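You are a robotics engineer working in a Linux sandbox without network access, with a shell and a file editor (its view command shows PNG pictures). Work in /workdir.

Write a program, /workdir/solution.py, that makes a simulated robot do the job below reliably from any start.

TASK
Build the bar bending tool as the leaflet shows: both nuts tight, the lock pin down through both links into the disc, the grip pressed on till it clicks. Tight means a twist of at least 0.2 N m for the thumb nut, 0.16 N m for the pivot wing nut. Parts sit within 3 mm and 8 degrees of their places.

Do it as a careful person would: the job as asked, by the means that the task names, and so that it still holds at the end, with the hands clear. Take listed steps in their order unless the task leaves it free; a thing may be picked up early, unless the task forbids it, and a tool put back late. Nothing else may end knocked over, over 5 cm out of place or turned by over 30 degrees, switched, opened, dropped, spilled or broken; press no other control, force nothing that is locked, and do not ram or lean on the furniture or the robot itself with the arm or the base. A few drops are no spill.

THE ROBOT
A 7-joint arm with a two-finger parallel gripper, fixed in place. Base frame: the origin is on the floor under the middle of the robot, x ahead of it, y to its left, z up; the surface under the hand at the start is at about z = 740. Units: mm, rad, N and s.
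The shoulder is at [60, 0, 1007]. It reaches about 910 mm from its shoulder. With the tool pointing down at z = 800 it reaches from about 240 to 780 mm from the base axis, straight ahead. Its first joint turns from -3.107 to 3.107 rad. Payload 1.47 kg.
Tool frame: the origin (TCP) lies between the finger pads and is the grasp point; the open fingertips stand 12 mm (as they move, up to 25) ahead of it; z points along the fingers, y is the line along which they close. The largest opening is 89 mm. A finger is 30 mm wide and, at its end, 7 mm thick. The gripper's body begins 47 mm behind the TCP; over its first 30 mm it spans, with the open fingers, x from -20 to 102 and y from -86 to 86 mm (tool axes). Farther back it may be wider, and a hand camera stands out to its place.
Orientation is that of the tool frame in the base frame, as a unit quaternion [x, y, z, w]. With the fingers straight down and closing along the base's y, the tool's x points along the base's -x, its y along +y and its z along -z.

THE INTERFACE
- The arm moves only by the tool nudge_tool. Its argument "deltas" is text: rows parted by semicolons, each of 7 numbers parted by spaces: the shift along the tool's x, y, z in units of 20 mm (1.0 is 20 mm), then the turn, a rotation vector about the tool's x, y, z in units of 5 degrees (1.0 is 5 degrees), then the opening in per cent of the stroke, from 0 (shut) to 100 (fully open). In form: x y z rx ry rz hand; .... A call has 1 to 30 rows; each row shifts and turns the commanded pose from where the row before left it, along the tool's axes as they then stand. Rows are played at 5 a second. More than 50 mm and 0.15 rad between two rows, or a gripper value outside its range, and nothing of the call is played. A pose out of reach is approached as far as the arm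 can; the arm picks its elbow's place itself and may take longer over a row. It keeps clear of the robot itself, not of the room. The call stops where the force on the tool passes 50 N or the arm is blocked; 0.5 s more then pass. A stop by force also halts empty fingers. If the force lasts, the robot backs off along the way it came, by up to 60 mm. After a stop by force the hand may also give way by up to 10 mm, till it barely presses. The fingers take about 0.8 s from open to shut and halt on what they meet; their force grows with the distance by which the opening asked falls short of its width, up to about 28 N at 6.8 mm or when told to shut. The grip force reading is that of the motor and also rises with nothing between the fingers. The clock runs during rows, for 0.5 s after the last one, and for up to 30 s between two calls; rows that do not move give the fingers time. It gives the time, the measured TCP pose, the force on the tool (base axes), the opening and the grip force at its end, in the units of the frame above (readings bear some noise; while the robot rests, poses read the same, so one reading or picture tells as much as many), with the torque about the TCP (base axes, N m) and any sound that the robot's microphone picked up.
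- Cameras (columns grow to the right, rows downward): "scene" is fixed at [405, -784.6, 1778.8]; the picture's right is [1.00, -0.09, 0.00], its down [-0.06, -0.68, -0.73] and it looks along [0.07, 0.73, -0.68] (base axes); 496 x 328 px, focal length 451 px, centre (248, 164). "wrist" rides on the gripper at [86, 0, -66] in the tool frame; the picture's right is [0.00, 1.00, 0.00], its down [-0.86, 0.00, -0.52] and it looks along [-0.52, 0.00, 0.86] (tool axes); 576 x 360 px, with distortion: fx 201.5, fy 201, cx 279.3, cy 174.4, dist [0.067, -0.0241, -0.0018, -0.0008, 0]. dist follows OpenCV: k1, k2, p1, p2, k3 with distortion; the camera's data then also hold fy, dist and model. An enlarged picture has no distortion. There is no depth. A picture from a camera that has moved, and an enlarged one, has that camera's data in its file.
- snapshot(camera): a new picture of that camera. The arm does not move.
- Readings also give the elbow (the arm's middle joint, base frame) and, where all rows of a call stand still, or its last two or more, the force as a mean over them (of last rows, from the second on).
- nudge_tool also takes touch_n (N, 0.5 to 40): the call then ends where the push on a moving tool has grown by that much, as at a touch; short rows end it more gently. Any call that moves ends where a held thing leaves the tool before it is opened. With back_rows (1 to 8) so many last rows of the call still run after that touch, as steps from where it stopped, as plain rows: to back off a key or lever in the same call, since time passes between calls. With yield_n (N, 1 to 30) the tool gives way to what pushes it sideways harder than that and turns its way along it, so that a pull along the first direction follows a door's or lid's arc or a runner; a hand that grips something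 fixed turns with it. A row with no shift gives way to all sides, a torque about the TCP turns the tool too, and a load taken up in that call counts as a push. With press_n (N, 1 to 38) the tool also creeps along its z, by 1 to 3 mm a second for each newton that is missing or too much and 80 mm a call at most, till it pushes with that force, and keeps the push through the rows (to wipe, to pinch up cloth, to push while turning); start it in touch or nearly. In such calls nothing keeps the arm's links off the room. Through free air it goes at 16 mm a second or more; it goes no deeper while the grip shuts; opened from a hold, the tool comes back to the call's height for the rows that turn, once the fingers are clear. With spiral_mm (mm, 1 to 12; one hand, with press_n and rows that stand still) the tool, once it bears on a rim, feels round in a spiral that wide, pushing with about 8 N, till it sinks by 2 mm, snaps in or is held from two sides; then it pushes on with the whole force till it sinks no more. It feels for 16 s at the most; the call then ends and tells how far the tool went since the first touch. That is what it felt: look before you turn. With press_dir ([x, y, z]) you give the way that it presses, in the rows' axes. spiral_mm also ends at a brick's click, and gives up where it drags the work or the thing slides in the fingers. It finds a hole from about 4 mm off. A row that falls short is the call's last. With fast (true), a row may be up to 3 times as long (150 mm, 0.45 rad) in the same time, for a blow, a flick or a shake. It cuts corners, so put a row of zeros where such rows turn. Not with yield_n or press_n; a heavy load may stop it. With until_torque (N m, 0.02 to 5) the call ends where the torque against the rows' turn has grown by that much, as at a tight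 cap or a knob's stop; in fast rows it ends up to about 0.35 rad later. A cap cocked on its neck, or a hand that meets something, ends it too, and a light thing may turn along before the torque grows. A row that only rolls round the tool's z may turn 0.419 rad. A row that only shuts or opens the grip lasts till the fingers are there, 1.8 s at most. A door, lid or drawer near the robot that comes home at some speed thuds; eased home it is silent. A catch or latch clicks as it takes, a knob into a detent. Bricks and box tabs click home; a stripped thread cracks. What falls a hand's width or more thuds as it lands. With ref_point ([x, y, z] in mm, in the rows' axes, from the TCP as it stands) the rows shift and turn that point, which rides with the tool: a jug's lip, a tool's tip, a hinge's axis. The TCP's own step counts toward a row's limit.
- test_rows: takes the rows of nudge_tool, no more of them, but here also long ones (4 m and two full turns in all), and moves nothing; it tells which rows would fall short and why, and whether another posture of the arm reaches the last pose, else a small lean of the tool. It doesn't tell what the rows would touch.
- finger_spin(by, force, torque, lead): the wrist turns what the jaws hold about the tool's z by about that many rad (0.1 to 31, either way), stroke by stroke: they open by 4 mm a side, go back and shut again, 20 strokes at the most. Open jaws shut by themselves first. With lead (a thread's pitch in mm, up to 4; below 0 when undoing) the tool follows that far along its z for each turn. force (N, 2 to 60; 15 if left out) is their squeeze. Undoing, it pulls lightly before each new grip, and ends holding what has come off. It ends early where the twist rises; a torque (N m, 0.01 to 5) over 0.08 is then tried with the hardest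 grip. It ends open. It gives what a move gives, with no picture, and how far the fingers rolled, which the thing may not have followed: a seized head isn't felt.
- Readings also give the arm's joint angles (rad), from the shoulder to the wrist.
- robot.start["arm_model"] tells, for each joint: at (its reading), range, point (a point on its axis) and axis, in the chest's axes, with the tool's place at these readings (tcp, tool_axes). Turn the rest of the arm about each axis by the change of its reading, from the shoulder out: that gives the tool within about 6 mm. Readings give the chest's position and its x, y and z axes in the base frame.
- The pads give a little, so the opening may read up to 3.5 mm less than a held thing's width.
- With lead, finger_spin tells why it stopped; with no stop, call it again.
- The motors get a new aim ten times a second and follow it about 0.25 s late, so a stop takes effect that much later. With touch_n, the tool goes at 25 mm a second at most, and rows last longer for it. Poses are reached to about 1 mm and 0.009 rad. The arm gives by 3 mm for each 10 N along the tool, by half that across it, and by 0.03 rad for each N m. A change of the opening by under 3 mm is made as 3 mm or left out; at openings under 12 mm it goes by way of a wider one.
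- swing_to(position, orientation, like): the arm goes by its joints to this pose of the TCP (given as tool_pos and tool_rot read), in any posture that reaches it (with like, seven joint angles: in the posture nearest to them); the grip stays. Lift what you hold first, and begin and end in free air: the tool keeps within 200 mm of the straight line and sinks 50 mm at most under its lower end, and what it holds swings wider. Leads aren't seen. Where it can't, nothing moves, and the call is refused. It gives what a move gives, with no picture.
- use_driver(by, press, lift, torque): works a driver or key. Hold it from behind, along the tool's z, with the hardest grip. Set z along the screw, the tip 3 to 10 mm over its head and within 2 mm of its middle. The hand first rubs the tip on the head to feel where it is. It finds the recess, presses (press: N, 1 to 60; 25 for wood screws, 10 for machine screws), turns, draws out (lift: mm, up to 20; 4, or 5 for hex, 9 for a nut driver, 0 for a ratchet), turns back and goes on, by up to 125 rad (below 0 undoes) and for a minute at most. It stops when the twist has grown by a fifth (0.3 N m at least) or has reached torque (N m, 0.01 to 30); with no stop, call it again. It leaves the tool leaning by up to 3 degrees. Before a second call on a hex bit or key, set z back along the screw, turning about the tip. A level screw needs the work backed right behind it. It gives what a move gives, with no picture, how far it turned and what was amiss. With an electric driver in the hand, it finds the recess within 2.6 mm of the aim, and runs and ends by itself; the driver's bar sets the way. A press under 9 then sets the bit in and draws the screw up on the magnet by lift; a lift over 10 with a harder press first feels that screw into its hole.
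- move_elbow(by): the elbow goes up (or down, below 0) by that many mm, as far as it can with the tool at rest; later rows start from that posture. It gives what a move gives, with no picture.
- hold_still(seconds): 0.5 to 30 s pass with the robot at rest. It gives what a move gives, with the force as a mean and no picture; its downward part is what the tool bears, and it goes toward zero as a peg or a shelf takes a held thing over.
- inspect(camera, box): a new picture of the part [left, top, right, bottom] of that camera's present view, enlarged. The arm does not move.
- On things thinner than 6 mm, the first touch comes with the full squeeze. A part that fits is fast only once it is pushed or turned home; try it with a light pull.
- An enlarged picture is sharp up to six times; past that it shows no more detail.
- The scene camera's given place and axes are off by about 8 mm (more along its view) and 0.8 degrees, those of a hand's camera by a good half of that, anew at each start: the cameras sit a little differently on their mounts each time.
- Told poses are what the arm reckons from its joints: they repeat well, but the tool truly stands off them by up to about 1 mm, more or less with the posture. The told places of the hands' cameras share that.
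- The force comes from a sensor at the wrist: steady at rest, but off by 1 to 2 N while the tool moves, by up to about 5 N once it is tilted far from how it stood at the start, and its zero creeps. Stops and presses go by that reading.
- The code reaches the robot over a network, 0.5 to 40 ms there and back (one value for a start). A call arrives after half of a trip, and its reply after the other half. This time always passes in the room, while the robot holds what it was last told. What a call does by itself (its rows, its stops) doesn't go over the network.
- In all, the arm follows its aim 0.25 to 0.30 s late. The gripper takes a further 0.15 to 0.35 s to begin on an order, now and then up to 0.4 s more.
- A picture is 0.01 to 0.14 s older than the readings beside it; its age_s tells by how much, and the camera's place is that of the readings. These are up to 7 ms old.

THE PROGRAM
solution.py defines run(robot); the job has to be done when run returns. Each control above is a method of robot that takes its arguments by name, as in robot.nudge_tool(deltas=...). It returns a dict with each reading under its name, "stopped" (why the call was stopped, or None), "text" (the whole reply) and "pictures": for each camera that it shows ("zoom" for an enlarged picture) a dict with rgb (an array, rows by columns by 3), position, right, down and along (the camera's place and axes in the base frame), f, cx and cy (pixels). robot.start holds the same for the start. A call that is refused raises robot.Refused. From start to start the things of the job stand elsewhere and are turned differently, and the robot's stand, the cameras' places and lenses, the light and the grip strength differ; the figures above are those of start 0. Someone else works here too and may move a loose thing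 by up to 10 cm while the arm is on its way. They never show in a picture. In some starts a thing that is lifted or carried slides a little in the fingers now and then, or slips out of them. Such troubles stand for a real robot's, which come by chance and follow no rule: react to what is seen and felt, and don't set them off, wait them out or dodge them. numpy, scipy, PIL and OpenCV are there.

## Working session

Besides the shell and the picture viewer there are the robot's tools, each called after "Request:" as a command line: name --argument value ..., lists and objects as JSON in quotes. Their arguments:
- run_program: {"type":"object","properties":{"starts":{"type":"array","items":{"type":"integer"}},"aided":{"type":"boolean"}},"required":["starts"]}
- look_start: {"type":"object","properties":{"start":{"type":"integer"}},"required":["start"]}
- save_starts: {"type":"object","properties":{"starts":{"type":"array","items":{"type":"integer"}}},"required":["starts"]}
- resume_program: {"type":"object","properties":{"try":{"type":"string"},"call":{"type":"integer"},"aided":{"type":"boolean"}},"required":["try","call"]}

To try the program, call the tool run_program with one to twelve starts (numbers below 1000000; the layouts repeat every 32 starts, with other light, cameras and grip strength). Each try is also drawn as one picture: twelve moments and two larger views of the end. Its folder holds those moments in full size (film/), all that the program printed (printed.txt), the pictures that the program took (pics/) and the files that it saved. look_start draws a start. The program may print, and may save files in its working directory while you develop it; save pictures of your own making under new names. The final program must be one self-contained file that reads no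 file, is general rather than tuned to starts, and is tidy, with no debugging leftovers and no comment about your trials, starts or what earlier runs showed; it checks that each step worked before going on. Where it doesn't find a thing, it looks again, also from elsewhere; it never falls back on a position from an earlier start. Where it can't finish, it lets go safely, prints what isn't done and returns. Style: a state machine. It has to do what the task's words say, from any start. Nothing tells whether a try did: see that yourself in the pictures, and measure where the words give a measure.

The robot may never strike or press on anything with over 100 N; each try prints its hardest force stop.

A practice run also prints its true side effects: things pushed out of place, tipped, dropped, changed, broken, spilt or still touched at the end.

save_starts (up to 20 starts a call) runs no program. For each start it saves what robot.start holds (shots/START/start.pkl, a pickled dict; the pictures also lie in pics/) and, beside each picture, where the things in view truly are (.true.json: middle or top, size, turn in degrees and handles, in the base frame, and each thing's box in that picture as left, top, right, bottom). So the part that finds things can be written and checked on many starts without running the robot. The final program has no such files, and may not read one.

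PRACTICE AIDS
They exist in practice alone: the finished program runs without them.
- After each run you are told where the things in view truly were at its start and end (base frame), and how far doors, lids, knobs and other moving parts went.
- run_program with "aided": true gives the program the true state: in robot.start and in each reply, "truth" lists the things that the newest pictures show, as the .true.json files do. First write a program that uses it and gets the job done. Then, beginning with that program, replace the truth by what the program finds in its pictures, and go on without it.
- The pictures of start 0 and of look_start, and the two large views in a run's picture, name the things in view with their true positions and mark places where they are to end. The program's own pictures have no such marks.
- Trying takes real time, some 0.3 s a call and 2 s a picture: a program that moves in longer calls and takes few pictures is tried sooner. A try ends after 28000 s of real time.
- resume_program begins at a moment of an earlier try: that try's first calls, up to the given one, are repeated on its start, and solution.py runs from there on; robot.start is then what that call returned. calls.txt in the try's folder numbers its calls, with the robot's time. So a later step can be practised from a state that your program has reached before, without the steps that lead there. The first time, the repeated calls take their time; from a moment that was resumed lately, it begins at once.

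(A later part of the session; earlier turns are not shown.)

```bash
cd /workdir && cat src/p6_bench.py
```

```text
# ---------------------------------------------------------------- what is known of the bench

BORNE_OUT = 0.42
SURVEY_SPOTS = ((-360, 90), (-360, -90), (-360, -260), (-120, -260), (-120, -90),
                (130, -90), (130, -260), (380, -260), (380, -90), (380, 90))
CALIBRATION_POSES = (((0, 0, 220), 0), ((-40, 45, 150), 0), ((-40, -45, 150), 0), ((0, 0, 160), 2.1), ((0, 0, 160), -2.1))


class Bench:
    """The things on the bench top, as the hand's camera last saw them."""

    def __init__(self, arm):
        self.arm = arm
        self.base = self.rack = self.leaflet = None
        self.done, self.loose, self.strange, self.places = [], [], [], []
        self.lever = self.handle_play = 0.0

    @property
    def to_do(self):
        return [step for step in STEPS if step not in self.done]

    @property
    def assembly(self):
        return [self.base, *map(self.seated, self.done)]

    @property
    def things(self):
        wall = self.leaflet and Thing("wall", WALL, self.leaflet.pose)
        return [thing for thing in (*self.assembly, self.rack, self.leaflet, wall, *self.loose) if thing]

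    def seat(self, step):
        play = about(HANDLE_PIVOT, (step.kind in (HANDLE, GRIP)) * self.handle_play * Z)
        return self.base.pose @ turn(step.on_lever * self.lever * Z) @ play @ shift(step.seat)

    def seated(self, step):
        return Thing(step.kind.name, step.kind.shape, self.seat(step))

    def room(self, without=None):
        return Room(thing for thing in self.things if thing is not without)

    def neighbours(self, thing, without=()):
        return [other for other in self.things if other not in (thing, *without) and other.shape is not WALL
                and norm(other.middle - thing.middle) < other.shape.radius + thing.shape.radius + 40]

    def free_spots(self, without=None):
        """A few roomy places within easy reach, each midway between two where parts have lain."""
        spots = np.array([(a + b) / 2 for a, b in combinations(self.places, 2)])
        clearance = Bodies(self.room(without).things + self.strange).distance(spots + 5 * Z)
        chosen = []
        for spot in spots[np.argsort(abs(norm((spots - SHOULDER)[:, :2]) - 520) / 6 - np.minimum(clearance, 110))]:
            if len(chosen) < 4 and all(norm(spot - other) > 60 for other in chosen):
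                chosen.append(spot)
        return chosen

    def locate(self, name, shape, pattern, height, near, reach, plausible=lambda pose: True):
        """Finds a large thing in the camera's whole view, allowing for the camera's own place being off."""
        view = self.arm.picture()
        poses = find_pattern(view, near, reach, TABLE_Z + height, pattern, plausible)
        starts = [Thing(name, shape, pose @ shift(along, 0, 0)) for along, pose in product(range(-60, 61, 15), poses)]
        fits = (refine([view], start, (10, 10, 8, 0, 0, 10 / shape.radius), (), (8, 5, 3, 2), fewest=60) for start in starts)
        thing, support = max(fits, key=lambda fit: fit[1], default=(None, 0))
        dbg('locate', name, len(starts) // 9, support)
        if support < 0.5:
            raise Setback(f"the {name} was not found")
        along = view.pose[:3, 2]
        return thing.at(shift(along * (TABLE_Z - thing.pose[2, 3]) / along[2]) @ thing.pose)

    def find_fixtures(self, near, aside):
        """Finds the leaflet, which stands behind the base, and the rack of stop pins."""
        def behind_base(pose):
            x, y, _ = apply(inverse(pose), near)
            return abs(x) < 260 and -320 < y < 0 and pose[:3, 1] @ level(azimuth(pose[:3, 3])) > 0.6

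        self.arm.travel(tool_pose(near + aside + 310 * Z, 0, 0.5 * np.cross(level(azimuth(near)), Z)), self.room())
        self.leaflet = self.locate("leaflet", LEAFLET, leaflet_pattern, 0, near, 400, behind_base)
        self.rack = self.locate("rack", RACK, rack_pattern, 14, near, 550)

    def find_base(self, near):
        self.arm.go_and_see(near, self.room(), 340)
        self.base = self.locate("base", BASE, base_pattern, 16, near, 150)

    def look_over_work(self):
        """Measures the base and its lever anew, wherever they have got to; a part that has left its seat is to do again."""
        def overview():
            return self.arm.look_at(np.concatenate([part.skeleton for part in self.assembly]), 15)

        side = self.base.pose[:3, 1]
        self.arm.go_and_see(self.base.middle, self.room(), 260, 0.35 * side * np.sign(side @ (self.arm.pose[:3, 0])))
        view = overview()
        if not self.refit([view], self.base.middle):
            self.find_base(self.base.pose[:3, 3])
            view = overview()
            self.base = refine([view], self.base, on_the_level(5, self.base), self.assembly[1:], (4, 2, 1, 0.5))[0]
            self.refit([view], self.base.middle)
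        for step in filter(self.free_to_leave, self.done[::-1]):
            part, others = self.seated(step), self.assembly_without(step)
            seen, support = refine([view], part, (0.7, 0.7, 0.5, 0, 0, 0.02), others, (1.5, 1, 0.6))
            dbg('  audit', STEPS.index(step), support, share_unhidden(part, view.eye, others), seen.middle - part.middle)
            if support < BORNE_OUT and share_unhidden(part, view.eye, others) > 0.4 and not self.confirm(step):
                dbg('!! gone', step.kind.name)
                self.done.remove(step)
        for step in (step for step in self.done if step.kind is HANDLE):
            seen, support = refine([view], self.seated(step), (0.7, 0.7, 0.5, 0, 0, 0.02), self.assembly_without(step), (1.5, 1, 0.6))
            self.handle_play += heading((inverse(self.seat(step)) @ seen.pose)[:, 0]) * (support > BORNE_OUT)

    def free_to_leave(self, step):
        """Is the step's part neither screwed fast nor under a later one?"""
        later = Room(self.seated(other) for other in self.done if STEPS.index(other) > STEPS.index(step))
        return not step.torque and later.gap(self.seated(step).at(raised(self.seat(step), 3))) >= 0

    def assembly_without(self, step):
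        return [self.base, *(self.seated(other) for other in self.done if other is not step)]

    def find_on_seat(self, step, heights=(0,)):
        """The step's part, if a picture shows it at about one of these heights over its seat."""
        part, others = self.seated(step), self.assembly_without(step)
        view = self.arm.look_at(np.r_[part.skeleton, part.skeleton + max(heights) * Z], 10)
        spins = np.arange(0, 180, 15) * DEG if step.kind is WING_NUT else [0]
        starts = [part.at(raised(part.pose, height) @ turn(spin * Z)) for height, spin in product(heights, spins)]
        seen, support = max((refine([view], start, (1, 1, 3, 0, 0, 0.1), others, fewest=30) for start in starts), key=lambda fit: fit[1])
        dbg('check', support, seen.middle - part.middle, rotvec_of(inverse(part.pose) @ seen.pose)[2] / DEG)
        return seen if support > BORNE_OUT else None

    def sees_seated(self, step):
        seen = self.find_on_seat(step)
        return bool(seen) and norm(seen.middle - self.seated(step).middle) < 2.5

    def confirm(self, step):
        """Does a close look, from one side or another, show the step's part in its seat?"""
        for angle in (1.5, -1.5, 0):
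            self.look_from_aside(self.seated(step), self.base.pose[:3, :3] @ level(angle), self.assembly_without(step))
            if self.sees_seated(step):
                return True
        return False

    def calibrate(self):
        """Finds how the camera truly sits on the hand, from several views of the base."""
        arm, base, views = self.arm, self.base, []
        pivot = base.pose[:3, 3]
        for offset, twist in CALIBRATION_POSES:
            arm.travel(tool_pose(pivot + apply(turn(azimuth(pivot) * Z), offset), twist), self.room())
            views.append(arm.look_at(pivot + [85 * Z, *(75 * level(angle) + 24 * Z for angle in range(7))]))

        def unpack(numbers):
            return shift(numbers[:3]) @ turn(numbers[3:6]), shift(*numbers[6:8], 0) @ base.pose @ turn(numbers[8] * Z)

        def poses_for(numbers):
            correction, pose = unpack(numbers)
            return [view.pose @ inverse(view.pose @ correction) @ pose for view in views]

        numbers, support = adjust(views, base, poses_for, (5, 5, 8, 0.01, 0.01, 0.01, 8, 8, 0.08),
                                  reaches=(10, 8, 6, 4, 2, 1, 0.5, 0.25, 0.25))
        dbg('calibrate', support, numbers[:3], numbers[3:6] / DEG)
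        if support < 0.5:
            raise Setback("the views of the base do not agree")
        correction, base.pose = unpack(numbers)
        arm.correction = arm.correction @ correction

    def refit(self, views, near, held=()):
        """Brings the base and its lever up to date round a point; False if the views do not bear the base out."""
        base, support = refine(views, self.base, (2, 2, 0, 0, 0, 0.005), [*held, *self.assembly[1:]], axes=shift(near))
        dbg('base', support, (base.pose - self.base.pose)[:2, 3], rotvec_of(inverse(self.base.pose) @ base.pose)[2] / DEG)
        if support < (0.3 if held else BORNE_OUT):
            return False
        self.base, best = base, 0.53 if held else 0.35
        pivot, parts = base.pose @ turn(self.lever * Z), self.assembly
        swinging = [part for part, step in zip(parts[1:], self.done) if step.on_lever]
        lever = Shape(*(replace(prism, place=inverse(pivot) @ part.pose @ prism.place)
                        for part in swinging for prism in part.shape.prisms))
        others = [*held, *(part for part in parts if part not in swinging)]
        for swing in sorted(np.arange(-60, 61, 3) * DEG, key=abs)[:3 if held else None] if swinging else ():
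            seen, support = refine(views, Thing("lever", lever, pivot @ turn(swing * Z)), (0.2, 0.2, 0, 0, 0, 0.02),
                                   others, (1.5, 1, 0.5, 0.25), base.pose, 150)
            dbg('lever', swing / DEG, support, heading((inverse(base.pose) @ seen.pose)[:, 0]) / DEG, [len(Trace(v, seen, others).points) for v in views])
            if support > best:
                best, self.lever = support, heading((inverse(base.pose) @ seen.pose)[:, 0])
            if support > 0.53:
                break
        return True

    def parts_of(self, kind):
        return [part for part in self.loose if part.name == kind.name]

    def surplus(self, kind):
        """How many more such parts are known than the remaining steps need."""
        return len(self.parts_of(kind)) - sum(step.kind.name == kind.name for step in self.to_do)

    def doubtful(self):
        """The parts that were seen least surely, those of which there are too many first."""
        def spare(part):
            return sum(other.score < part.score for other in self.parts_of(part)) < self.surplus(part)

        ranked = sorted(self.loose, key=lambda part: part.score - spare(part))
        return [part for part in ranked[:4] if part.score < 0.6 or spare(part)]

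    def survey(self, slant=np.zeros(3)):
        """Goes over the whole bench top; yields after each look."""
        for x, y in SURVEY_SPOTS:
            yield self.visit(apply(self.leaflet.pose, (x, y, 0)), 340, slant)
        for thing in self.strange[:8]:
            if thing in self.strange:
                yield self.visit(thing.middle, 300, slant)

    def search_near(self, kind, point, slant):
        """Looks for a part round a point; yields after each look."""
        yield self.visit(point, 380, slant)
        yield self.hunt(kind, point, slant)
        if Bodies([self.base]).distance(point[None])[0] < 120:
            yield self.hunt(kind, self.base.middle, slant)
        self.strange.sort(key=lambda thing: norm(thing.middle - point))
        for thing in self.strange[:3] + self.doubtful():
            self.loose = [part for part in self.loose if part is not thing]
            yield self.visit(thing.middle, 280, slant)
            yield self.hunt(kind, thing.middle, slant)

    def visit(self, point, distance, slant=np.zeros(3)):
        if self.arm.go_and_see(point, self.room(), distance, slant):
            self.scan(point)

    def hunt(self, kind, point, slant):
        """Looks round a point for a part that has fallen on or against something."""
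        if not self.arm.go_and_see(point, self.room(), 280, slant):
            return
        doubtful, view, finds = self.doubtful(), self.arm.look_at(point, 140), []
        known = [thing for thing in self.things if thing not in doubtful]
        for blob in [blob for blob in find_strays(view, known, kind) if self.within_bounds(blob.middle)][:5]:
            close_view = self.arm.look_at(view.at_height(blob.pixels, TABLE_Z + 30), 15 + max(kind.shape.radius - blob.size[1] / 2, 0) * 2)
            finds.append(make_out(blob, [close_view], kind, self.neighbours(blob.mark, doubtful)))
        for part in sorted(finds, key=lambda part: -part.score)[:2]:
            if part.score > BORNE_OUT and self.surplus(kind) < 0:
                self.examine(part)

    def look_from_aside(self, part, side, others):
        """Brings the camera to that side of the part, or to the nearest from which the others hide little of it."""
        slants = [0.6 * level(heading(side) + angle) for angle in (0, 1, -1, 2, -2)]
        slants.sort(key=lambda slant: -min(share_unhidden(part, part.middle + 250 * unit(Z + slant), others), 0.8))
        any(self.arm.go_and_see(part.middle, self.room(), 250, slant) for slant in slants)

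    def examine(self, part):
        """Takes a second look at a part, from another side; gives what it proves to be, or None."""
        first, kind = part.views[0], KINDS[part.name]
        side = level(heading(part.pose[:, 2]) if abs(part.pose[2, 2]) < 0.5 else azimuth(part.middle))
        self.look_from_aside(part, -side * np.sign(side @ (first.eye - part.middle)), self.neighbours(part))
        self.loose = [other for other in self.loose if other is not part]
        clashing = [other for other in self.loose if norm((other.middle - part.middle)[:2]) < 9 or Room([other]).gap(part) < -3]
        views, others = [first, self.arm.look_at(part.skeleton, 15)], self.neighbours(part, clashing)
        seen = replace(likeliest(part.rivals, views, others), blob=part.blob)
        seen.score = min(seen.score, 1.2 * refine(views[1:], seen, on_the_level(0.5, seen), others, (0.6, 0.35))[1])
        if part.blob and (seen.score < 0.52 or len(part.rivals) == 1):
            seen = make_out(part.blob, views, kind, others)
        dbg('second', seen.score)
        if seen.score < max([BORNE_OUT] + [other.score for other in clashing]):
            return None
        self.loose = [other for other in self.loose if other not in clashing] + [seen]
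        return seen

    def within_bounds(self, point):
        x, y, _ = apply(inverse(self.leaflet.pose), point)
        return -620 < x < 640 and -420 < y < 200

    def scan(self, point):
        """Brings what is known of the surroundings of a point up to date."""
        view = self.arm.look_at(point, 0.42 * norm((self.arm.pose @ CAMERA_MOUNT)[:3, 3] - point))
        covered = silhouette(view, [*view.blinds, self.leaflet], 8).astype(np.uint8)

        def share_in_sight(thing):
            pixels = view.pixels(thing.skeleton)
            return (view.holds(pixels, 5) & (sample(covered, pixels) == 0)).mean()

        self.strange = [thing for thing in self.strange if share_in_sight(thing) < 1]
        if share_in_sight(self.rack) > 0.6:
            self.rack, support = refine([view], self.rack, on_the_level(5, self.rack), self.neighbours(self.rack), (5, 3, 1.5, 0.8))
            dbg('rack', support)
        for part in [part for part in self.loose if share_in_sight(part) > 0.9]:
            seen, support = refine([view], part, on_the_level(2, part), self.neighbours(part), (2, 1))
            dbg('  still', part.name, support, norm(seen.middle - part.middle))
            if support < 0.25 or norm(seen.middle - part.middle) > 3:
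                self.loose.remove(part)
        for hole in RACK.prisms[1:]:
            pin = Thing(STOP_PIN.name, STOP_PIN.shape, self.rack.pose @ hole.place @ shift(-hole.half * Z))
            if share_in_sight(pin) == 1 and all(norm(part.middle - pin.middle) > 15 for part in self.loose):
                pin, score = refine([view], pin, on_the_level(1, pin), self.neighbours(pin), (1.5, 0.8))
                dbg('  pin', hole.place[0, 3], score)
                if score > 0.4:
                    pin = likeliest([(1.0, pin)], [self.arm.look_at(pin.skeleton, 15)], self.neighbours(pin))
                    self.loose += [pin] * int(pin.score > 0.45)
        for blob in find_blobs(view, self.things):
            if not self.within_bounds(blob.middle) or blob.share_under(self.loose) > 0.5:
                continue
            kinds = {step.kind: 1.0 if self.surplus(step.kind) < 0 else 0.8 for step in self.to_do}
            part = blob.whole and identify(blob, self.arm.look_at(blob.ground, 22), kinds, self.neighbours(blob.mark))
            if part and part.score > 0.36:
                self.loose.append(part)
                self.places.append(np.r_[part.middle[:2], TABLE_Z])
            else:
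                self.strange.append(blob.mark)
        bodies = Bodies(self.loose)
        self.strange = [thing for thing in self.strange if bodies.distance(thing.middle[None])[0] > 15]
```

```bash
cd /workdir && cat src/p1_geom.py
```

```text
"""Builds the bar bending tool of the leaflet. Lengths are in mm, angles in rad, poses are 4 x 4 matrices."""
from dataclasses import dataclass, replace
from enum import Enum, auto
from functools import cached_property, lru_cache
from itertools import combinations, islice, product, takewhile

import cv2
import numpy as np
from scipy.spatial.transform import Rotation

DEG = np.pi / 180
TABLE_Z = 740.0
SHOULDER = np.array([60.0, 0.0, 1007.0])
X, Y, Z = np.eye(3)


# ---------------------------------------------------------------- poses

def shift(x, y=None, z=None):
    pose = np.eye(4)
    pose[:3, 3] = x if y is None else (x, y, z)
    return pose


def turn(rotvec):
    pose = np.eye(4)
    pose[:3, :3] = cv2.Rodrigues(np.asarray(rotvec, float))[0]
    return pose


def frame(origin, y_axis, z_axis):
    pose = shift(origin)
    pose[:3, :3] = np.column_stack([np.cross(y_axis, z_axis), y_axis, z_axis])
    return pose


def inverse(pose):
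    back = np.eye(4)
    back[:3, :3] = pose[:3, :3].T
    back[:3, 3] = -pose[:3, 3] @ pose[:3, :3]
    return back


def apply(pose, points):
    return np.asarray(points, float) @ pose[:3, :3].T + pose[:3, 3]


def about(point, rotvec):
    return shift(point) @ turn(rotvec) @ shift(-np.asarray(point))


def raised(pose, height):
    return shift(0, 0, height) @ pose


def rotvec_of(pose):
    return Rotation.from_matrix(pose[:3, :3]).as_rotvec()


def norm(vectors):
    return np.linalg.norm(vectors, axis=-1)


def unit(vectors):
    return vectors / np.maximum(norm(vectors), 1e-9)[..., None]


def heading(vector):
    return np.arctan2(vector[1], vector[0])


def level(angle):
    return np.array([np.cos(angle), np.sin(angle), 0.0])


def wrap(angle, period=2 * np.pi):
    return (angle + period / 2) % period - period / 2


# ---------------------------------------------------------------- solids

@dataclass(eq=False)
class Prism:
    """A box with rounded upright edges (a cylinder if fully rounded); without a colour it is a bore."""
    place: np.ndarray
    half: np.ndarray
    corner: float
    colour: str = None
    bevel: tuple = (0.0, 0.0)

    def ring(self, spacing):
        """Points round the cross-section, and their outward normals."""
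        core = self.half[:2] - self.corner
        points, normals = [], []
        for k, signs in enumerate(((1, 1), (-1, 1), (-1, -1), (1, -1))):
            centre = np.r_[core * signs, 0.0]
            count = max(int(self.corner * np.pi / 2 / spacing + 0.37), 4 if self.corner > 2.9 else 0)
            for i in range(count):
                normals.append(level((k + (i + 0.5) / count) * np.pi / 2))
                points.append(centre + self.corner * normals[-1])
            length = 2 * core[k % 2]
            count = int(length / spacing + 0.77)
            for i in range(count):
                normals.append(level((k + 1) * np.pi / 2))
                points.append(centre + self.corner * normals[-1] + level((k + 2) * np.pi / 2) * length * (i + 0.5) / count)
        return np.array(points), np.array(normals)

    @cached_property
    def hull(self):
        ring = self.ring(max(4.0, self.half.max() / 20))[0]
        ring = np.r_[ring, [self.half * (x, y, 0) for x in (-1, 1) for y in (-1, 1)]] if not self.corner else ring
        return apply(self.place, np.r_[ring - self.half * Z, ring + self.half * Z])

    def rims(self, spacing):
        """Rows of point, tangent and the normals of the two faces that meet there."""
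        points, out = self.ring(spacing)
        along = np.cross(Z, out)
        out = out if self.colour else -out
        rows = []
        for side, bevel in zip((-1, 1), self.bevel):
            if bevel is None:
                continue
            end = np.tile(side * Z, (len(points), 1))
            rim = points + end * self.half[2]
            wall = out if self.colour else end
            slope = unit(wall + end)
            if bevel:
                rows.append(np.stack([rim - end * bevel, along, wall, slope], 1))
            rows.append(np.stack([rim - out * bevel, along, slope if bevel else wall, end], 1))
        rows = np.concatenate(rows) @ self.place[:3, :3].T
        rows[:, 0] += self.place[:3, 3]
        return rows

    def uprights(self, directions, spacing):
        """Points on the upright lines that lie farthest out in the given level directions."""
        low, high = (side * (self.half[2] - (bevel or 0)) for side, bevel in zip((-1, 1), self.bevel))
        count = int((high - low) / spacing + 0.77)
        heights = low + (high - low) * (np.arange(count) + 0.5) / max(count, 1)
        feet = np.sign(directions) * np.r_[self.half[:2] - self.corner, 0] + self.corner * directions
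        return apply(self.place, (feet[:, None] + heights[:, None] * Z).reshape(-1, 3))

    def flanks(self, eye, spacing):
        """Points on the two upright lines that bound the prism as seen from the eye."""
        eye = apply(inverse(self.place), eye)
        spread = np.arccos(min(1.0, self.corner / max(norm(eye[:2]), 1e-6)))
        sides = [level(heading(eye) + side * spread) for side in (-1, 1) if spread > 0.5]
        return self.uprights(np.reshape(sides, (-1, 3)), spacing)


def block(colour, length, width, z0, z1, x=0.0, y=0.0, corner=0.0, bevel=(0.0, 0.0), on=np.eye(4)):
    return Prism(on @ shift(x, y, (z0 + z1) / 2), np.array([length, width, z1 - z0]) / 2, corner, colour, bevel)


def rod(colour, diameter, z0, z1, x=0.0, y=0.0, bevel=(0.0, 0.0)):
    return block(colour, diameter, diameter, z0, z1, x, y, diameter / 2, bevel)


def bore(diameter, z0, z1, x=0.0, y=0.0, bevel=(0.0, 0.0)):
    return rod(None, diameter, z0, z1, x, y, bevel)


class Shape:
    """Solids, each followed by its bores."""

    def __init__(self, *prisms, spacing=2.5):
        self.prisms = prisms
        self.solids = [prism for prism in prisms if prism.colour]
        self.spacing = spacing

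    @cached_property
    def rims(self):
        return [prism.rims(self.spacing) for prism in self.prisms]

    @cached_property
    def skeleton(self):
        """Points along the edges of the solids, for clearance tests."""
        diagonals = np.array([level((k + 0.5) * np.pi / 2) for k in range(4)])
        points = []
        for prism in self.solids:
            spacing = max(3.5, prism.half.max() / 6)
            points += [prism.rims(spacing)[:, 0], prism.uprights(diagonals, spacing)]
        return np.concatenate(points)

    @cached_property
    def middle(self):
        return (self.skeleton.min(0) + self.skeleton.max(0)) / 2

    @cached_property
    def radius(self):
        return norm(self.skeleton - self.middle).max()


@dataclass(eq=False)
class Thing:
    """A shape in its place. One that was seen has a score, its blob, views and rivals: what else it might be."""
    name: str
    shape: Shape
    pose: np.ndarray
    score: float = 0.0
    blob: object = None
    views: tuple = ()
    rivals: tuple = ()

    @property
    def middle(self):
        return apply(self.pose, self.shape.middle)

    @property
    def skeleton(self):
        return apply(self.pose, self.shape.skeleton)

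    def at(self, pose):
        return Thing(self.name, self.shape, pose, self.score)


class Bodies:
    """The solids of several things, for distance and line-of-sight tests."""

    def __init__(self, things):
        solids = [(thing.pose @ prism.place, prism) for thing in things for prism in thing.shape.solids]
        places = np.reshape([place for place, _ in solids], (-1, 4, 4))
        self.axes, self.centres = np.linalg.inv(places[:, :3, :3]).transpose(0, 2, 1), places[:, None, :3, 3]
        self.half = np.reshape([prism.half for _, prism in solids], (-1, 1, 3))
        self.corner = np.reshape([prism.corner for _, prism in solids], (-1, 1))

    def distance(self, points):
        """Signed distance of each point from the nearest solid."""
        over = np.abs((points - self.centres) @ self.axes) - self.half
        x, y, z = over[..., 0] + self.corner, over[..., 1] + self.corner, over[..., 2]
        side = np.hypot(np.maximum(x, 0), np.maximum(y, 0)) + np.minimum(np.maximum(x, y), 0) - self.corner
        whole = np.hypot(np.maximum(side, 0), np.maximum(z, 0)) + np.minimum(np.maximum(side, z), 0)
        return whole.min(0, initial=1e3)

    def crossed(self, points, eye, grow=0.0):
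        """For each solid and point: does the line from the point to the eye pass through the solid?"""
        start, way = (points - self.centres) @ self.axes, (eye - points) @ self.axes + 1e-9
        near, far = (-self.half - grow - start) / way, (self.half + grow - start) / way
        enter, leave = np.minimum(near, far).max(-1), np.maximum(near, far).min(-1)
        radius = norm(self.half[..., :2] - self.corner[..., None]) + self.corner + grow * np.where(self.corner, 1, 1.5)
        a, b = (way[..., :2] ** 2).sum(-1), (start * way)[..., :2].sum(-1)
        square = b * b - a * ((start[..., :2] ** 2).sum(-1) - radius ** 2)
        root = np.sqrt(np.maximum(square, 0))
        enter, leave = np.maximum(enter, (-b - root) / a), np.minimum(leave, (root - b) / a)
        return (square > 0) & (np.maximum(enter, 0) < np.minimum(leave, 1))


def contour(thing, eye, others=()):
    """Points and tangents, in the thing's frame, of those of its edges that the eye sees."""
    shape, local_eye = thing.shape, apply(inverse(thing.pose), eye)
    points, tangents, owners, owner = [], [], [], -1
    for prism, rims in zip(shape.prisms, shape.rims):
        owner += bool(prism.colour)
        sight = unit(local_eye - rims[:, 0])
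        facing = rims[(rims[:, 2:] * sight[:, None]).sum(-1).max(1) > 0.02]
        flanks = prism.flanks(local_eye, shape.spacing) if prism.colour else np.zeros((0, 3))
        points += [facing[:, 0], flanks]
        tangents += [facing[:, 1], np.tile(prism.place[:3, 2], (len(flanks), 1))]
        owners += [owner] * (len(facing) + len(flanks))
    points, tangents = np.concatenate(points), np.concatenate(tangents)
    placed = apply(thing.pose, points)
    foreign = np.arange(len(shape.solids))[:, None] != np.array(owners)
    hidden = (Bodies([thing]).crossed(placed, eye, -0.1) & foreign).any(0)
    hidden |= Bodies(others).crossed(placed + 1.5 * unit(eye - placed), eye, 0.3).any(0)
    return points[~hidden], tangents[~hidden]


def share_unhidden(thing, eye, others):
    return len(contour(thing, eye, others)[0]) / len(contour(thing, eye)[0])
```

```bash
cd /workdir && cat src/p7_plan.py; cat dev/ed.py; cat dev/off.py; cat sm.sh ev.sh ln.sh
```

```text
# ---------------------------------------------------------------- choosing a grasp

HOVER, LOOSE_RELEASE = 45.0, 7.0
SPARE_TO_TAKE, SPARE_TO_LET_GO = 10.0, 6.0


@dataclass
class Plan:
    """The part as it lies and as it is to be put down, and the tool's pose in the part's frame."""
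    part: Thing
    goal: np.ndarray
    grasp: np.ndarray
    width: float
    cost: float


def alike_poses(kind, pose):
    spins = [UPRIGHT] if kind.folds else [turn(angle * DEG * Z) for angle in range(0, 360, 15)]
    return np.array([pose @ twin @ spin for twin in kind.twins for spin in spins])


def resting_poses(kind, rest, spot):
    folds = 1 if abs(rest[2, 2]) < 0.99 else kind.folds or 12
    return [shift(spot) @ turn(angle * DEG * Z) @ rest for angle in range(0, 360 // folds, 30)]


@lru_cache(maxsize=None)
def grasps(kind, centred):
    """Tool poses in the part's frame, each with its width and cost; 'centred' keeps those along the part's axis."""
    found = []
    for hold, pitch, aside in product(kind.holds, range(0, 360, 15), (0, -6, 6, -11, 11)):
        if centred and (pitch or aside or hold.cost):
            continue
        fingers = apply(turn(pitch * DEG * hold.across), X if hold.across[2] else -Z)
        middle = frame(hold.points.mean(0), hold.across, fingers) @ shift(aside, 0, 0)
        x, _, z = apply(inverse(middle), hold.points).T
        extent = np.ptp(hold.points[:, 1 if hold.across[2] else 2])
        for tip in np.arange(-extent / 2, max(extent, 14), np.clip(min(extent, hold.width) / 8, 0.75, 2.5)):
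            touching = (abs(x) < 14) & (z < tip - 1.5) & (z > tip - 36)
            if touching.mean() > hold.share and np.ptp(hold.points[touching, 1 if hold.across[2] else 2]) >= np.clip(0.3 * extent, 3, 0.4 * hold.width):
                cost = hold.cost + (x[touching].mean() / 10) ** 2 + abs(aside) / 20 + 4 * max(0.8 - touching.mean(), 0)
                cost += 0.02 * abs(tip - z.max() - 3)
                found.append((middle @ shift(0, 0, tip - fingertip(hold.width)), hold.width, cost))
    return found


def strain(tools, width, skew=0.0):
    """How awkward tool poses are; infinite where the arm cannot take them or hover over them.

    The jaws stay level, but for 'skew' rad."""
    tilt = np.arccos(np.clip(-tools[:, 2, 2], -1, 1))
    outward = (tools[:, :3, 0] * unit((tools[:, :3, 3] - SHOULDER) * (1, 1, 0))).sum(1)
    lowest = tools[:, 2, 3] + fingertip(width) * tools[:, 2, 2] - abs(tools[:, 2, :2]) @ (15, width / 2 + 12)
    usable = (tilt < 62 * DEG) & (abs(tools[:, 2, 1]) < 0.11 + skew) & (lowest > TABLE_Z + 0.5)
    if usable.any():
        usable[usable] = posture(np.array([tools[usable], raised(tools[usable], HOVER + 15)]))[0].all(0)
    grazing = np.maximum(tools[:, 2, :3] @ CAMERA_MOUNT[:3, 2] + 0.6, 0)
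    return np.where(usable, 4 * tilt + 3 * abs(tools[:, 2, 1]) + 0.25 * (1 - outward) ** 2 + 2 * grazing, np.inf)


def roomiest(tools, strains, room, width, limit):
    """The cost and index of the best tool pose, counting its clearance as well."""
    best = limit, None
    for k in np.argsort(strains):
        if strains[k] >= best[0]:
            break
        gap = room.hand_gap(raised(tools[k], 4), width, 10)
        cost = strains[k] + 10 / max(gap, 0.1) - 1
        if gap > 1.5 and cost < best[0] and room.passable([tools[k]], width, margin=0.3) and room.passable([raised(tools[k], HOVER)], width, margin=2):
            best = cost, k
    return best


def plan_transfer(part, goals, room, centred=False, limit=14.0):
    """The easiest way to take the part and put it down in one of the goal poses, or None."""
    kind, options, plan = KINDS[part.name], [], None
    starts, ends = alike_poses(kind, part.pose), np.concatenate([alike_poses(kind, goal) for goal in goals])
    skew = np.arccos(min(max((starts[:, 2, :3] @ rest[2, :3]).max() for rest in (*kind.rests, UPRIGHT, ON_SIDE)), 1))
    for grasp, width, cost in grasps(kind, centred):
        taking = strain(starts @ grasp, width, skew)
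        if taking.min() < np.inf:
            putting = strain(ends @ grasp, width)
            options.append((cost + taking.min() + putting.min(), cost, grasp, width, taking, putting))
    itself = Room([part.at(UPRIGHT)])
    for least, cost, grasp, width, taking, putting in sorted(options, key=lambda option: option[0]):
        if least >= limit - 0.3:
            break
        if itself.gap(Thing("hand", hand_shape(round(width + SPARE_TO_TAKE)), grasp), 4) < 3:
            continue
        first, start = roomiest(starts @ grasp, taking, room, width + SPARE_TO_TAKE, limit - cost - putting.min())
        if start is not None:
            second, end = roomiest(ends @ grasp, putting, room, width + SPARE_TO_LET_GO, limit - cost - first)
            if end is not None:
                limit = cost + first + second
                plan = Plan(part.at(starts[start]), ends[end], grasp, width, limit)
    return plan


def plan_staging(part, room, spots, plan_onward):
    """A transfer to a free spot from where an onward transfer can be planned, or None."""
    kind = KINDS[part.name]
    for rest, spot in product(kind.rests, spots):
        stages = resting_poses(kind, rest, spot)
        if plan_transfer(part, stages, room):
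            costs = np.array([plan.cost if plan else np.inf for plan in (plan_onward(part.at(stage)) for stage in stages)])
            stages = [stage for stage, cost in zip(stages, costs) if cost < costs.min() + 1]
            plan = stages and plan_transfer(part, stages, room)
            if plan:
                return plan
    return None


def plan_righting(part, room, spots):
    """A transfer that leaves a part more upright, or None; it is let go just over the bench, and tipped if need be."""
    kind = KINDS[part.name]
    least = alike_poses(kind, part.pose)[:, 2, 2].max() + 0.2
    pivots = np.unique([X, -X, -Y, *(hold.across for hold in kind.holds)], axis=0)
    for rest, tips in product(sorted(kind.rests, key=lambda rest: -rest[2, 2]), ([0 * X], pivots)):
        goals = [raised(stage @ about(kind.shape.middle, 0.52 * tip), LOOSE_RELEASE)
                 for spot in spots for stage in resting_poses(kind, rest, spot) for tip in tips]
        goals = [goal for goal in goals if min(goal[2, 2], rest[2, 2]) > least]
        plan = goals and plan_transfer(part, goals, room)
        if plan:
            return plan
    return None


def plan_detour(part, seat, room, spots, centred):
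    """A transfer that brings a part nearer to where it can be taken to its seat, or None."""
    kind = KINDS[part.name]
    if not plan_transfer(part, [pose for rest in kind.rests for pose in resting_poses(kind, rest, spots[0])[::3]], room, limit=16):
        return None
    return (plan_staging(part, room, spots, lambda staged: plan_transfer(staged, [seat], room, centred))
            or plan_righting(part, room, spots)
            or plan_staging(part, room, spots, lambda staged: plan_righting(staged, room, spots)))


def plan_set_down(held, width, room, spots):
    """The pose in which a part, held as it is, is most easily put down; its usual way up if that can be done."""
    kind = KINDS[held.name]
    for rest in kind.rests:
        goals = np.concatenate([alike_poses(kind, pose) for spot in spots[:2] for pose in resting_poses(kind, rest, spot)])
        tools = goals @ inverse(held.pose)
        best = roomiest(tools, strain(raised(tools, 10), width, 0.1), room, width + SPARE_TO_LET_GO, np.inf)[1]
        if best is not None:
            return goals[best]
    raise Setback(f"there is no place to put the {held.name} down")


def remoteness(point):
    """How far a point lies outside the band in which the arm works at ease."""
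    return max(abs(norm((point - SHOULDER)[:2]) - 500) - 150, 0)


def fingertip_poses(part, room):
    """Yields tool poses in which the shut fingers rest on the part, each with its cost; the easiest first."""
    hand, itself, holds = Thing("hand", hand_shape(0), UPRIGHT), Room([part]), KINDS[part.name].holds
    spots = [(hold.cost, apply(part.pose, hold.points.mean(0))) for hold in holds if hold.width == holds[0].width]
    spot = min(spots, key=lambda option: 10 * option[0] + remoteness(option[1]))[1]
    outward = level(azimuth(spot))
    stances = [(5 * lean + 15 * abs(aside) - 12 * abs(np.sin(twist)), tool_pose(spot, twist, lean * np.cross(outward, Z) + aside * outward))
               for lean, aside, twist in product((0, 0.3, 0.5, 0.6, 0.65, 0.7, 0.75), (0, -0.25, 0.25, -0.5, 0.5), np.arange(-4, 5) * 30 * DEG)]
    for cost, over in sorted(stances, key=lambda stance: stance[0] + 10 * ~posture(stance[1])[0]):
        points = hand.at(over).skeleton
        over = shift(spot - points[points[:, 2] < points[:, 2].min() + 1].mean(0)) @ over
        while itself.gap(hand.at(over)) < 0:
            over = raised(over, 1)
        poses = np.array([over, raised(over, HOVER)])
        if posture(shift(-4 * outward) @ poses, 0.9)[0].all() and room.passable(poses, 0, margin=2):
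            yield cost, over


def plan_drag(part, room):
    """Tool poses between which the shut fingers, pressed on a part that cannot be grasped, draw it clear; or None."""
    lifted, options = part.at(raised(part.pose, 3)), []
    tightest, rolling = min(room.gap(lifted), 3) - 1, np.cross(part.pose[:3, 2], Z) * (KINDS[part.name].folds == 0)
    for (cost, over), angle in product(islice(fingertip_poses(part, room), 12), range(0, 360, 20)):
        way = level(azimuth(part.middle) + angle * DEG)
        starts = [(behind, shift(-behind * way) @ over) for behind in (5, 2, -1, -4)]
        starts = [(behind, start) for behind, start in starts if posture(np.array([start, raised(start, HOVER)]), 0.9)[0].all()]
        for behind, start in islice((option for option in starts if room.passable([option[1], raised(option[1], HOVER)], 0, margin=2)), 1):
            free = list(takewhile(lambda pull: room.gap(lifted.at(pull @ lifted.pose), 3) > tightest and room.hand_gap(pull @ start, 0, 3) > 2,
                                  (shift(length * way) for length in range(0, 81, 8))))
            if len(free) > 2:
                end = lifted.at(free[-1] @ lifted.pose)
                worth = room.gap(end) + len(free) - remoteness(end.middle) / 2 - 30 * abs(way @ rolling)
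                options.append((worth + behind - cost, start, free[-1] @ start))
    return max(options, key=lambda option: option[0])[1:] if options else None


def sub(f,a,b,n=1):
    s=open('/workdir/src/'+f).read(); assert a in s,(f,a); open('/workdir/src/'+f,'w').write(s.replace(a,b) if n==0 else s.replace(a,b,n))
def cut(f,a,b,new):
    s=open('/workdir/src/'+f).read(); i=s.index(a); j=s.index(b,i) if b else len(s); open('/workdir/src/'+f,'w').write(s[:i]+new+s[j:])
"""offline helpers"""
import pickle, glob, sys, json, numpy as np, cv2, time
sys.path.insert(0,'/workdir/dev')
from util import sheet
for f in sorted(glob.glob('/workdir/src/p*.py')): exec(compile(open(f).read(),f,'exec'),globals())
np.set_printoptions(precision=2,suppress=True,linewidth=200)
def dbg(*a): print(*[f'{x:.2f}' if isinstance(x,(float,np.floating)) else x for x in a])
def loadrun(run):
    d=glob.glob(f'/workdir/runs/{run}')[0]
    start,log=pickle.load(open(d+'/log.pkl','rb'))
    pics=[None]; last=start
    files=sorted([f for f in glob.glob(d+'/pics/*.png') if not f.split('/')[-1].startswith('000_')],key=lambda f:int(f.split('/')[-1].split('_')[0]))
    files=files[len(files)-sum(len(r['pictures']) for _,_,r in log if not isinstance(r,str)):]
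    for i,(name,k,r) in enumerate(log):
        if isinstance(r,str): continue
        if 'tool_pos' in r: last=r
        for cam,p in r['pictures'].items():
            p=dict(p); p['file']=files[len(pics)-1]; p['last']=last; p['call']=i+1; p['truth']=r.get('truth'); p['camera']=k.get('camera')
            pics.append(p)
    return start,log,pics
def rgb(p): return cv2.imread(p['file'])[...,::-1].copy()
def toolpose(r): return shift(r['tool_pos'])@turn(Rotation.from_quat(r['tool_rot']).as_rotvec())
def view(p,corr=np.eye(4)):
    r=p['last']
    v=View({**p,'rgb':rgb(p)},corr,[Thing('fingers',hand_shape(round(r['width']),False),toolpose(r))]); v.tool=toolpose(r)
    return v
def overlay(v,things,others=(),up=1,im=None,col=(0,255,0)):
    im=cv2.resize(v.rgb,None,fx=up,fy=up,interpolation=cv2.INTER_CUBIC) if im is None else im
    for t in things:
        tr=Trace(v,t,[o for o in others if o is not t])
        for u in tr.pixels(t.pose)*up:
            x,y=int(u[0]),int(u[1])
            if 0<=x<im.shape[1] and 0<=y<im.shape[0]: im[y,x]=col
    return im
PAL={'red':(255,0,0),'brass':(255,200,0),'green':(0,200,0),'blue':(0,80,255),'black':(0,0,0),'steel':(255,255,255)}
def paint(v):
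    m=colour_masks(v); im=v.rgb.copy()
    for k,c in PAL.items(): im[m[k]]=c
    return im
def loadworld(run):
    things,corr=pickle.load(open(f'/workdir/runs/{run}/world.pkl','rb'))
    shapes={**{k:v.shape for k,v in KINDS.items()},'base':BASE,'rack':RACK,'leaflet':LEAFLET,'wall':WALL}
    return [Thing(n,shapes[n],p,s) for n,p,s in things],corr
def loadstate(run,call):
    src=open('/workdir/dev/tail.py').read(); g=globals(); exec(src[src.index('_SH='):src.index('def dbg')],g)
    st=pickle.load(open(f'/workdir/runs/{run}/states.pkl','rb')); saved=st[max(k for k in st if k<=call)]
    job=Job.__new__(Job); job.arm=Arm.__new__(Arm); job.bench=Bench(job.arm)
    for o,d in zip((job,job.arm,job.bench),saved):
        for k,v in d.items():
            if v: setattr(o,k,g['_unplain'](v))
    if hasattr(job.bench,'built'): job.bench.done=list(STEPS[:job.bench.built])
    return job
#!/bin/bash
# sm.sh prefix : setbacks per run (repeats folded)
for d in /workdir/runs/$1*; do echo "-- $(basename $d): $(grep '^==' $d/trace.txt | tail -1) $(tail -1 $d/trace.txt)"; sed 's/the hand did not get to its place//; s/stopped in row [0-9]*: //' $d/trace.txt | awk '/^==/{s=$3" "$NF; c=$NF} /^!!|^Traceback|Error/{m=substr($0,4,90); if(m==l){printf " %s",c}else{if(l)print ""; printf "   %s %s",s,m}; l=m} END{if(l)print ""}' | head -${2:-14}; done
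#!/bin/bash
# ev.sh run from to [width]: events between calls
awk -v a=$2 -v b=$3 '/^   [0-9]+ /{n=$1; if($2=="pic")p=$3} n>=a&&n<=b&&!/^   [0-9]/{print "p"p" "$0}' /workdir/runs/$1/trace.txt | grep -Ev '^p[0-9]+ +(still|pin|rack|base|lever|locate|audit)' | sed -E "s/'//g; s/ +/ /g; s/^p[0-9]+ == ([A-Z_]+).* (@[0-9]+)/\1\2/; s/\. / /g; s/\.\]/]/" | cut -c1-${4:-100} | tr '\n' ';' | sed -E 's/;(CHOOSE|RECOVER)/\n\1/g'; echo
#!/bin/bash
# ln.sh run from to [width]: trace lines between calls
awk -v a=$2 -v b=$3 '/^   [0-9]+ /{n=$1} n>=a&&n<=b' /workdir/runs/$1/trace.txt | sed 's/ nudge_//; s/^  *//; s/stopped in row/st/; s/ T\[[^]]*\]//; s/the commanded pose is now the measured one//' | cut -c1-${4:-170}
```

```bash
cd /workdir && sed -n 150,244p src/p2_models.py; ./ln.sh 033_start77 430 446 200; ls runs | tail -40 | tr '\n' ' '
```

```text
        return self.kind is LINK or self.seat[1] == 0 < self.seat[0]


STEPS = (
    Step(SQUARE_FORMER, (122, -54, 8), (22,)),
    Step(SMALL_FORMER, (122, 54, 8), (22,)),
    Step(ANVIL, (-12, -50, 24), (35, 16)),
    Step(THUMB_NUT, (-29, -50, 46), (13,), torque=0.2),
    Step(STOP_PIN, STOP_HOLES[135] + 8 * Z, (16,)),
    Step(STOP_PIN, STOP_HOLES[-45] + 8 * Z, (16,)),
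    Step(STOP_ROLLER, STOP_HOLES[135] + 24 * Z, (38,)),
    Step(STOP_ROLLER, STOP_HOLES[-45] + 24 * Z, (38,)),
    Step(LINK, (0, 0, 24), (61.5, 48.5), steers=True),
    Step(LARGE_FORMER, (0, 0, 32), (53.5, 40.5)),
    Step(SHOULDERED_PIN, (45, 0, 24.5), (7.5,)),
    Step(SHOULDERED_PIN, (96, 0, 24.5), (7.5,), steers=True),
    Step(SHOULDERED_PIN, (124, 0, 24.5), (7.5,), steers=True),
    Step(PRESSURE_ROLLER, (45, 0, 32), (31.5, 24)),
    Step(HANDLE, (96, 0, 32), (31.5, 24), steers=True),
    Step(LINK, (0, 0, 56), (29.5, 16.5, 7.5), steers=True),
    Step(WASHER, (0, 0, 64), (21.5, 8.5)),
    Step(WING_NUT, (0, 0, 72.5), (13,), torque=0.16),
    Step(LOCK_PIN, (66, 0, 11), (53, 21, 13), pause=15.5, steers=True),
    Step(GRIP, (206, 0, 42), (52,), pause=20),
)
PITCH = 1.25
HANDLE_PIVOT = (110, 0, 0)
KINDS = {step.kind.name: step.kind for step in STEPS}


# ---------------------------------------------------------------- the robot's own shape and reach

FULL_OPENING = 88.7
CAMERA_MOUNT = frame((86.3, 0, -66.3), unit(np.array([-0.856, 0, -0.517])), unit(np.array([-0.517, 0, 0.856])))


def fingertip(width):
    """How far the fingertips stand ahead of the TCP at this opening."""
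    return np.sqrt(55 ** 2 - (width / 2 - 8.9) ** 2) - 30.0


@lru_cache(maxsize=None)
def hand_shape(width, whole=True):
    tip, inner, prisms = fingertip(width), width / 2, []
    for side in (UPRIGHT, turn(np.pi * Z)):
        prisms += [block("black", 30, 7, tip - 17, tip, y=inner + 3.5, on=side),
                   block("black", 30, 12, tip - 42, tip - 17, y=inner + 6, on=side),
                   block("black", 33, 15, tip - 54, tip - 41, y=inner + 8.5, on=side),
                   block("black", 30, 48, -9, 6, y=24, on=side @ shift(0, inner + 10, tip - 48) @ turn(-40 * DEG * X))]
    if whole:
        prisms += [block("white", 66, 108, -150, -47, corner=12), block("black", 22, max(132, width + 84), -90, -50),
                   block("black", 30, 38, -120, -68, -45), block("black", 40, 44, -102, -55, 89),
                   block("black", 60, 16, -140, -80, 60), rod("white", 96, -300, -150)]
    return Shape(*prisms)


def azimuth(point):
    return heading(np.asarray(point) - SHOULDER)


def tool_pose(point, twist=0.0, tilt=np.zeros(3)):
    """Fingers down, the camera turned by 'twist' from the side away from the robot, and then tilted."""
    return shift(point) @ turn(tilt) @ turn((azimuth(point) + twist) * Z) @ FLIP


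def twist_and_tilt(pose):
    axis = np.cross(-Z, pose[:3, 2])
    tilt = unit(axis) * np.arctan2(norm(axis), -pose[2, 2])
    return wrap(heading((turn(-tilt) @ pose)[:3, 0]) - azimuth(pose[:3, 3])), tilt


def posture(poses, leeway=0.0):
    """For tool poses, with the elbow up: is each within easy reach, where is the wrist, how lies the forearm.

    A leeway of 1 lets them come nearer to the arm's limits."""
    point, finger = poses[..., :3, 3] - SHOULDER, poses[..., :3, 2]
    forearm = unit(point * (1, 1, 0))
    for _ in range(6):
        offset = unit(forearm - finger * (forearm * finger).sum(-1, keepdims=True))
        wrist = point - 247 * finger - 76 * offset
        span = np.maximum(norm(wrist), 1.0)
        pitch = np.arcsin(wrist[..., 2] / span) - 0.2225 - np.arccos(
            np.clip((351.2 ** 2 + span ** 2 - 297.7 ** 2) / (702.4 * span), -1, 1))
        forearm = unit(wrist * (1, 1, 0)) * np.cos(pitch)[..., None] + np.sin(pitch)[..., None] * Z
    bend, roll = (forearm * offset).sum(-1), (offset * poses[..., :3, 0]).sum(-1)
    droop, ahead = (finger * unit(forearm * forearm[..., 2:] - Z)).sum(-1), (wrist * unit(point * (1, 1, 0))).sum(-1)
    easy = (span < 640 + 4 * leeway) & (ahead > 108 - 8 * leeway) & (bend > 0.33 - 0.08 * leeway)
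    easy &= (droop > -(0.3 + 0.3 * leeway) * bend) & (roll > np.cos((np.where(ahead > 230 - 15 * leeway, 155, 122) + 6 * leeway) * DEG))
    return easy, wrist + SHOULDER, forearm


def overstretched(pose):
    return norm(posture(pose)[1] - SHOULDER) > 645


430 t756.2 n1  p[625.5,102.8,765.8] F[0.2,0.3,0.5] w28.3/28.4 j7 -0.414 
431 t758.0 n6  p[625.7,102.8,811.1] F[0.0,0.2,-0.3] w28.3/27.9 j7 -0.389 
432 pic 154
in hand 0.92 [-0.14 -0.05 -0.06] [ 0.04 -0.15 -0.  ]
== ALIGN 16 thrust washer @432
433 t759.0 move_e n1 {by: 150} p[625.8,102.7,811.1] F[0.1,0.2,0.0] w28.3/27.6 j7 -0.328 out of reach,approached as far as the arm can: row 1
434 t764.1 n22  p[483.6,-141.5,873.3] F[0.2,0.1,-0.1] w28.3/27.3 j7 1.124 
435 t765.2 n3  p[482.7,-141.9,859.6] F[0.2,0.4,0.0] w28.3/27.9 j7 1.079 
436 pic 155
in hand 0.86 [ 0.21 -0.4   0.33] [ 0.01  0.3  -0.  ]
437 pic 156
base 0.74 [-0.1   0.42] 0.03
lever 0.00 0.72 0.18 [25, 101]
438 t766.4 n1  p[482.6,-141.1,853.4] F[0.6,0.0,0.0] w28.3/27.5 j7 1.052 
== INSERT 16 thrust washer @438
439 t770.3 n17 {touch_n: 8} p[483.5,-141.3,829.7] F[0.0,0.4,1.4] w28.3/27.5 j7 0.972 
insert 0 [ 0.37 -0.26 -0.37]
440 t771.5 n1  p[483.1,-140.9,829.5] F[0.3,0.2,0.3] w34.4/0.0 j7 0.972 
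441 t773.7 n8  p[483.2,-140.4,889.6] F[0.4,0.3,0.3] w34.4/0.2 j7 1.19 
== CHECK 16 thrust washer @441
442 pic 157
check 0.84 [-0.   -0.11 -0.46] -0.00
== CHOOSE 17 wing nut @442
443 t776.8 n17  p[423.7,-490.4,905.6] F[0.3,0.0,0.2] w0.0/22.3 j7 -0.415 out of reach,approached as far as the arm can: row 12 (row 12: joint 1 at its end (1 is at the shoulder); short by 17.0 mm and 
444 t777.7 move_e n1 {by: 150} p[423.3,-490.0,905.4] F[0.3,-0.1,0.3] w0.0/22.8 j7 -0.408 out of reach,approached as far as the arm can: row 1
!! CHOOSE the hand did not get to its place (out of reach)
== RECOVER 17 wing nut @444
445 t779.1 n4  p[423.5,-489.5,930.3] F[0.3,0.0,0.2] w0.0/22.8 j7 -0.382 
== REVIEW 17 wing nut @445
446 t780.0 move_e n1 {by: 150} p[423.4,-489.4,930.1] F[0.3,0.0,0.2] w0.0/22.8 j7 -0.382 out of reach,approached as far as the arm can: row 1
028_start7 028_start9 029_start1 029_start11 029_start14 029_start2 029_start7 029_start8 030_start33 030_start34 030_start39 030_start40 030_start43 030_start45 030_start46 030_start48 031_start32 031_start35 031_start36 031_start37 031_start38 031_start41 031_start42 031_start44 031_start47 031_start48 031_start49 031_start50 033_start32 033_start44 033_start51 033_start52 033_start64 033_start66 033_start68 033_start71 033_start74 033_start77 033_start79 033_start80 
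```

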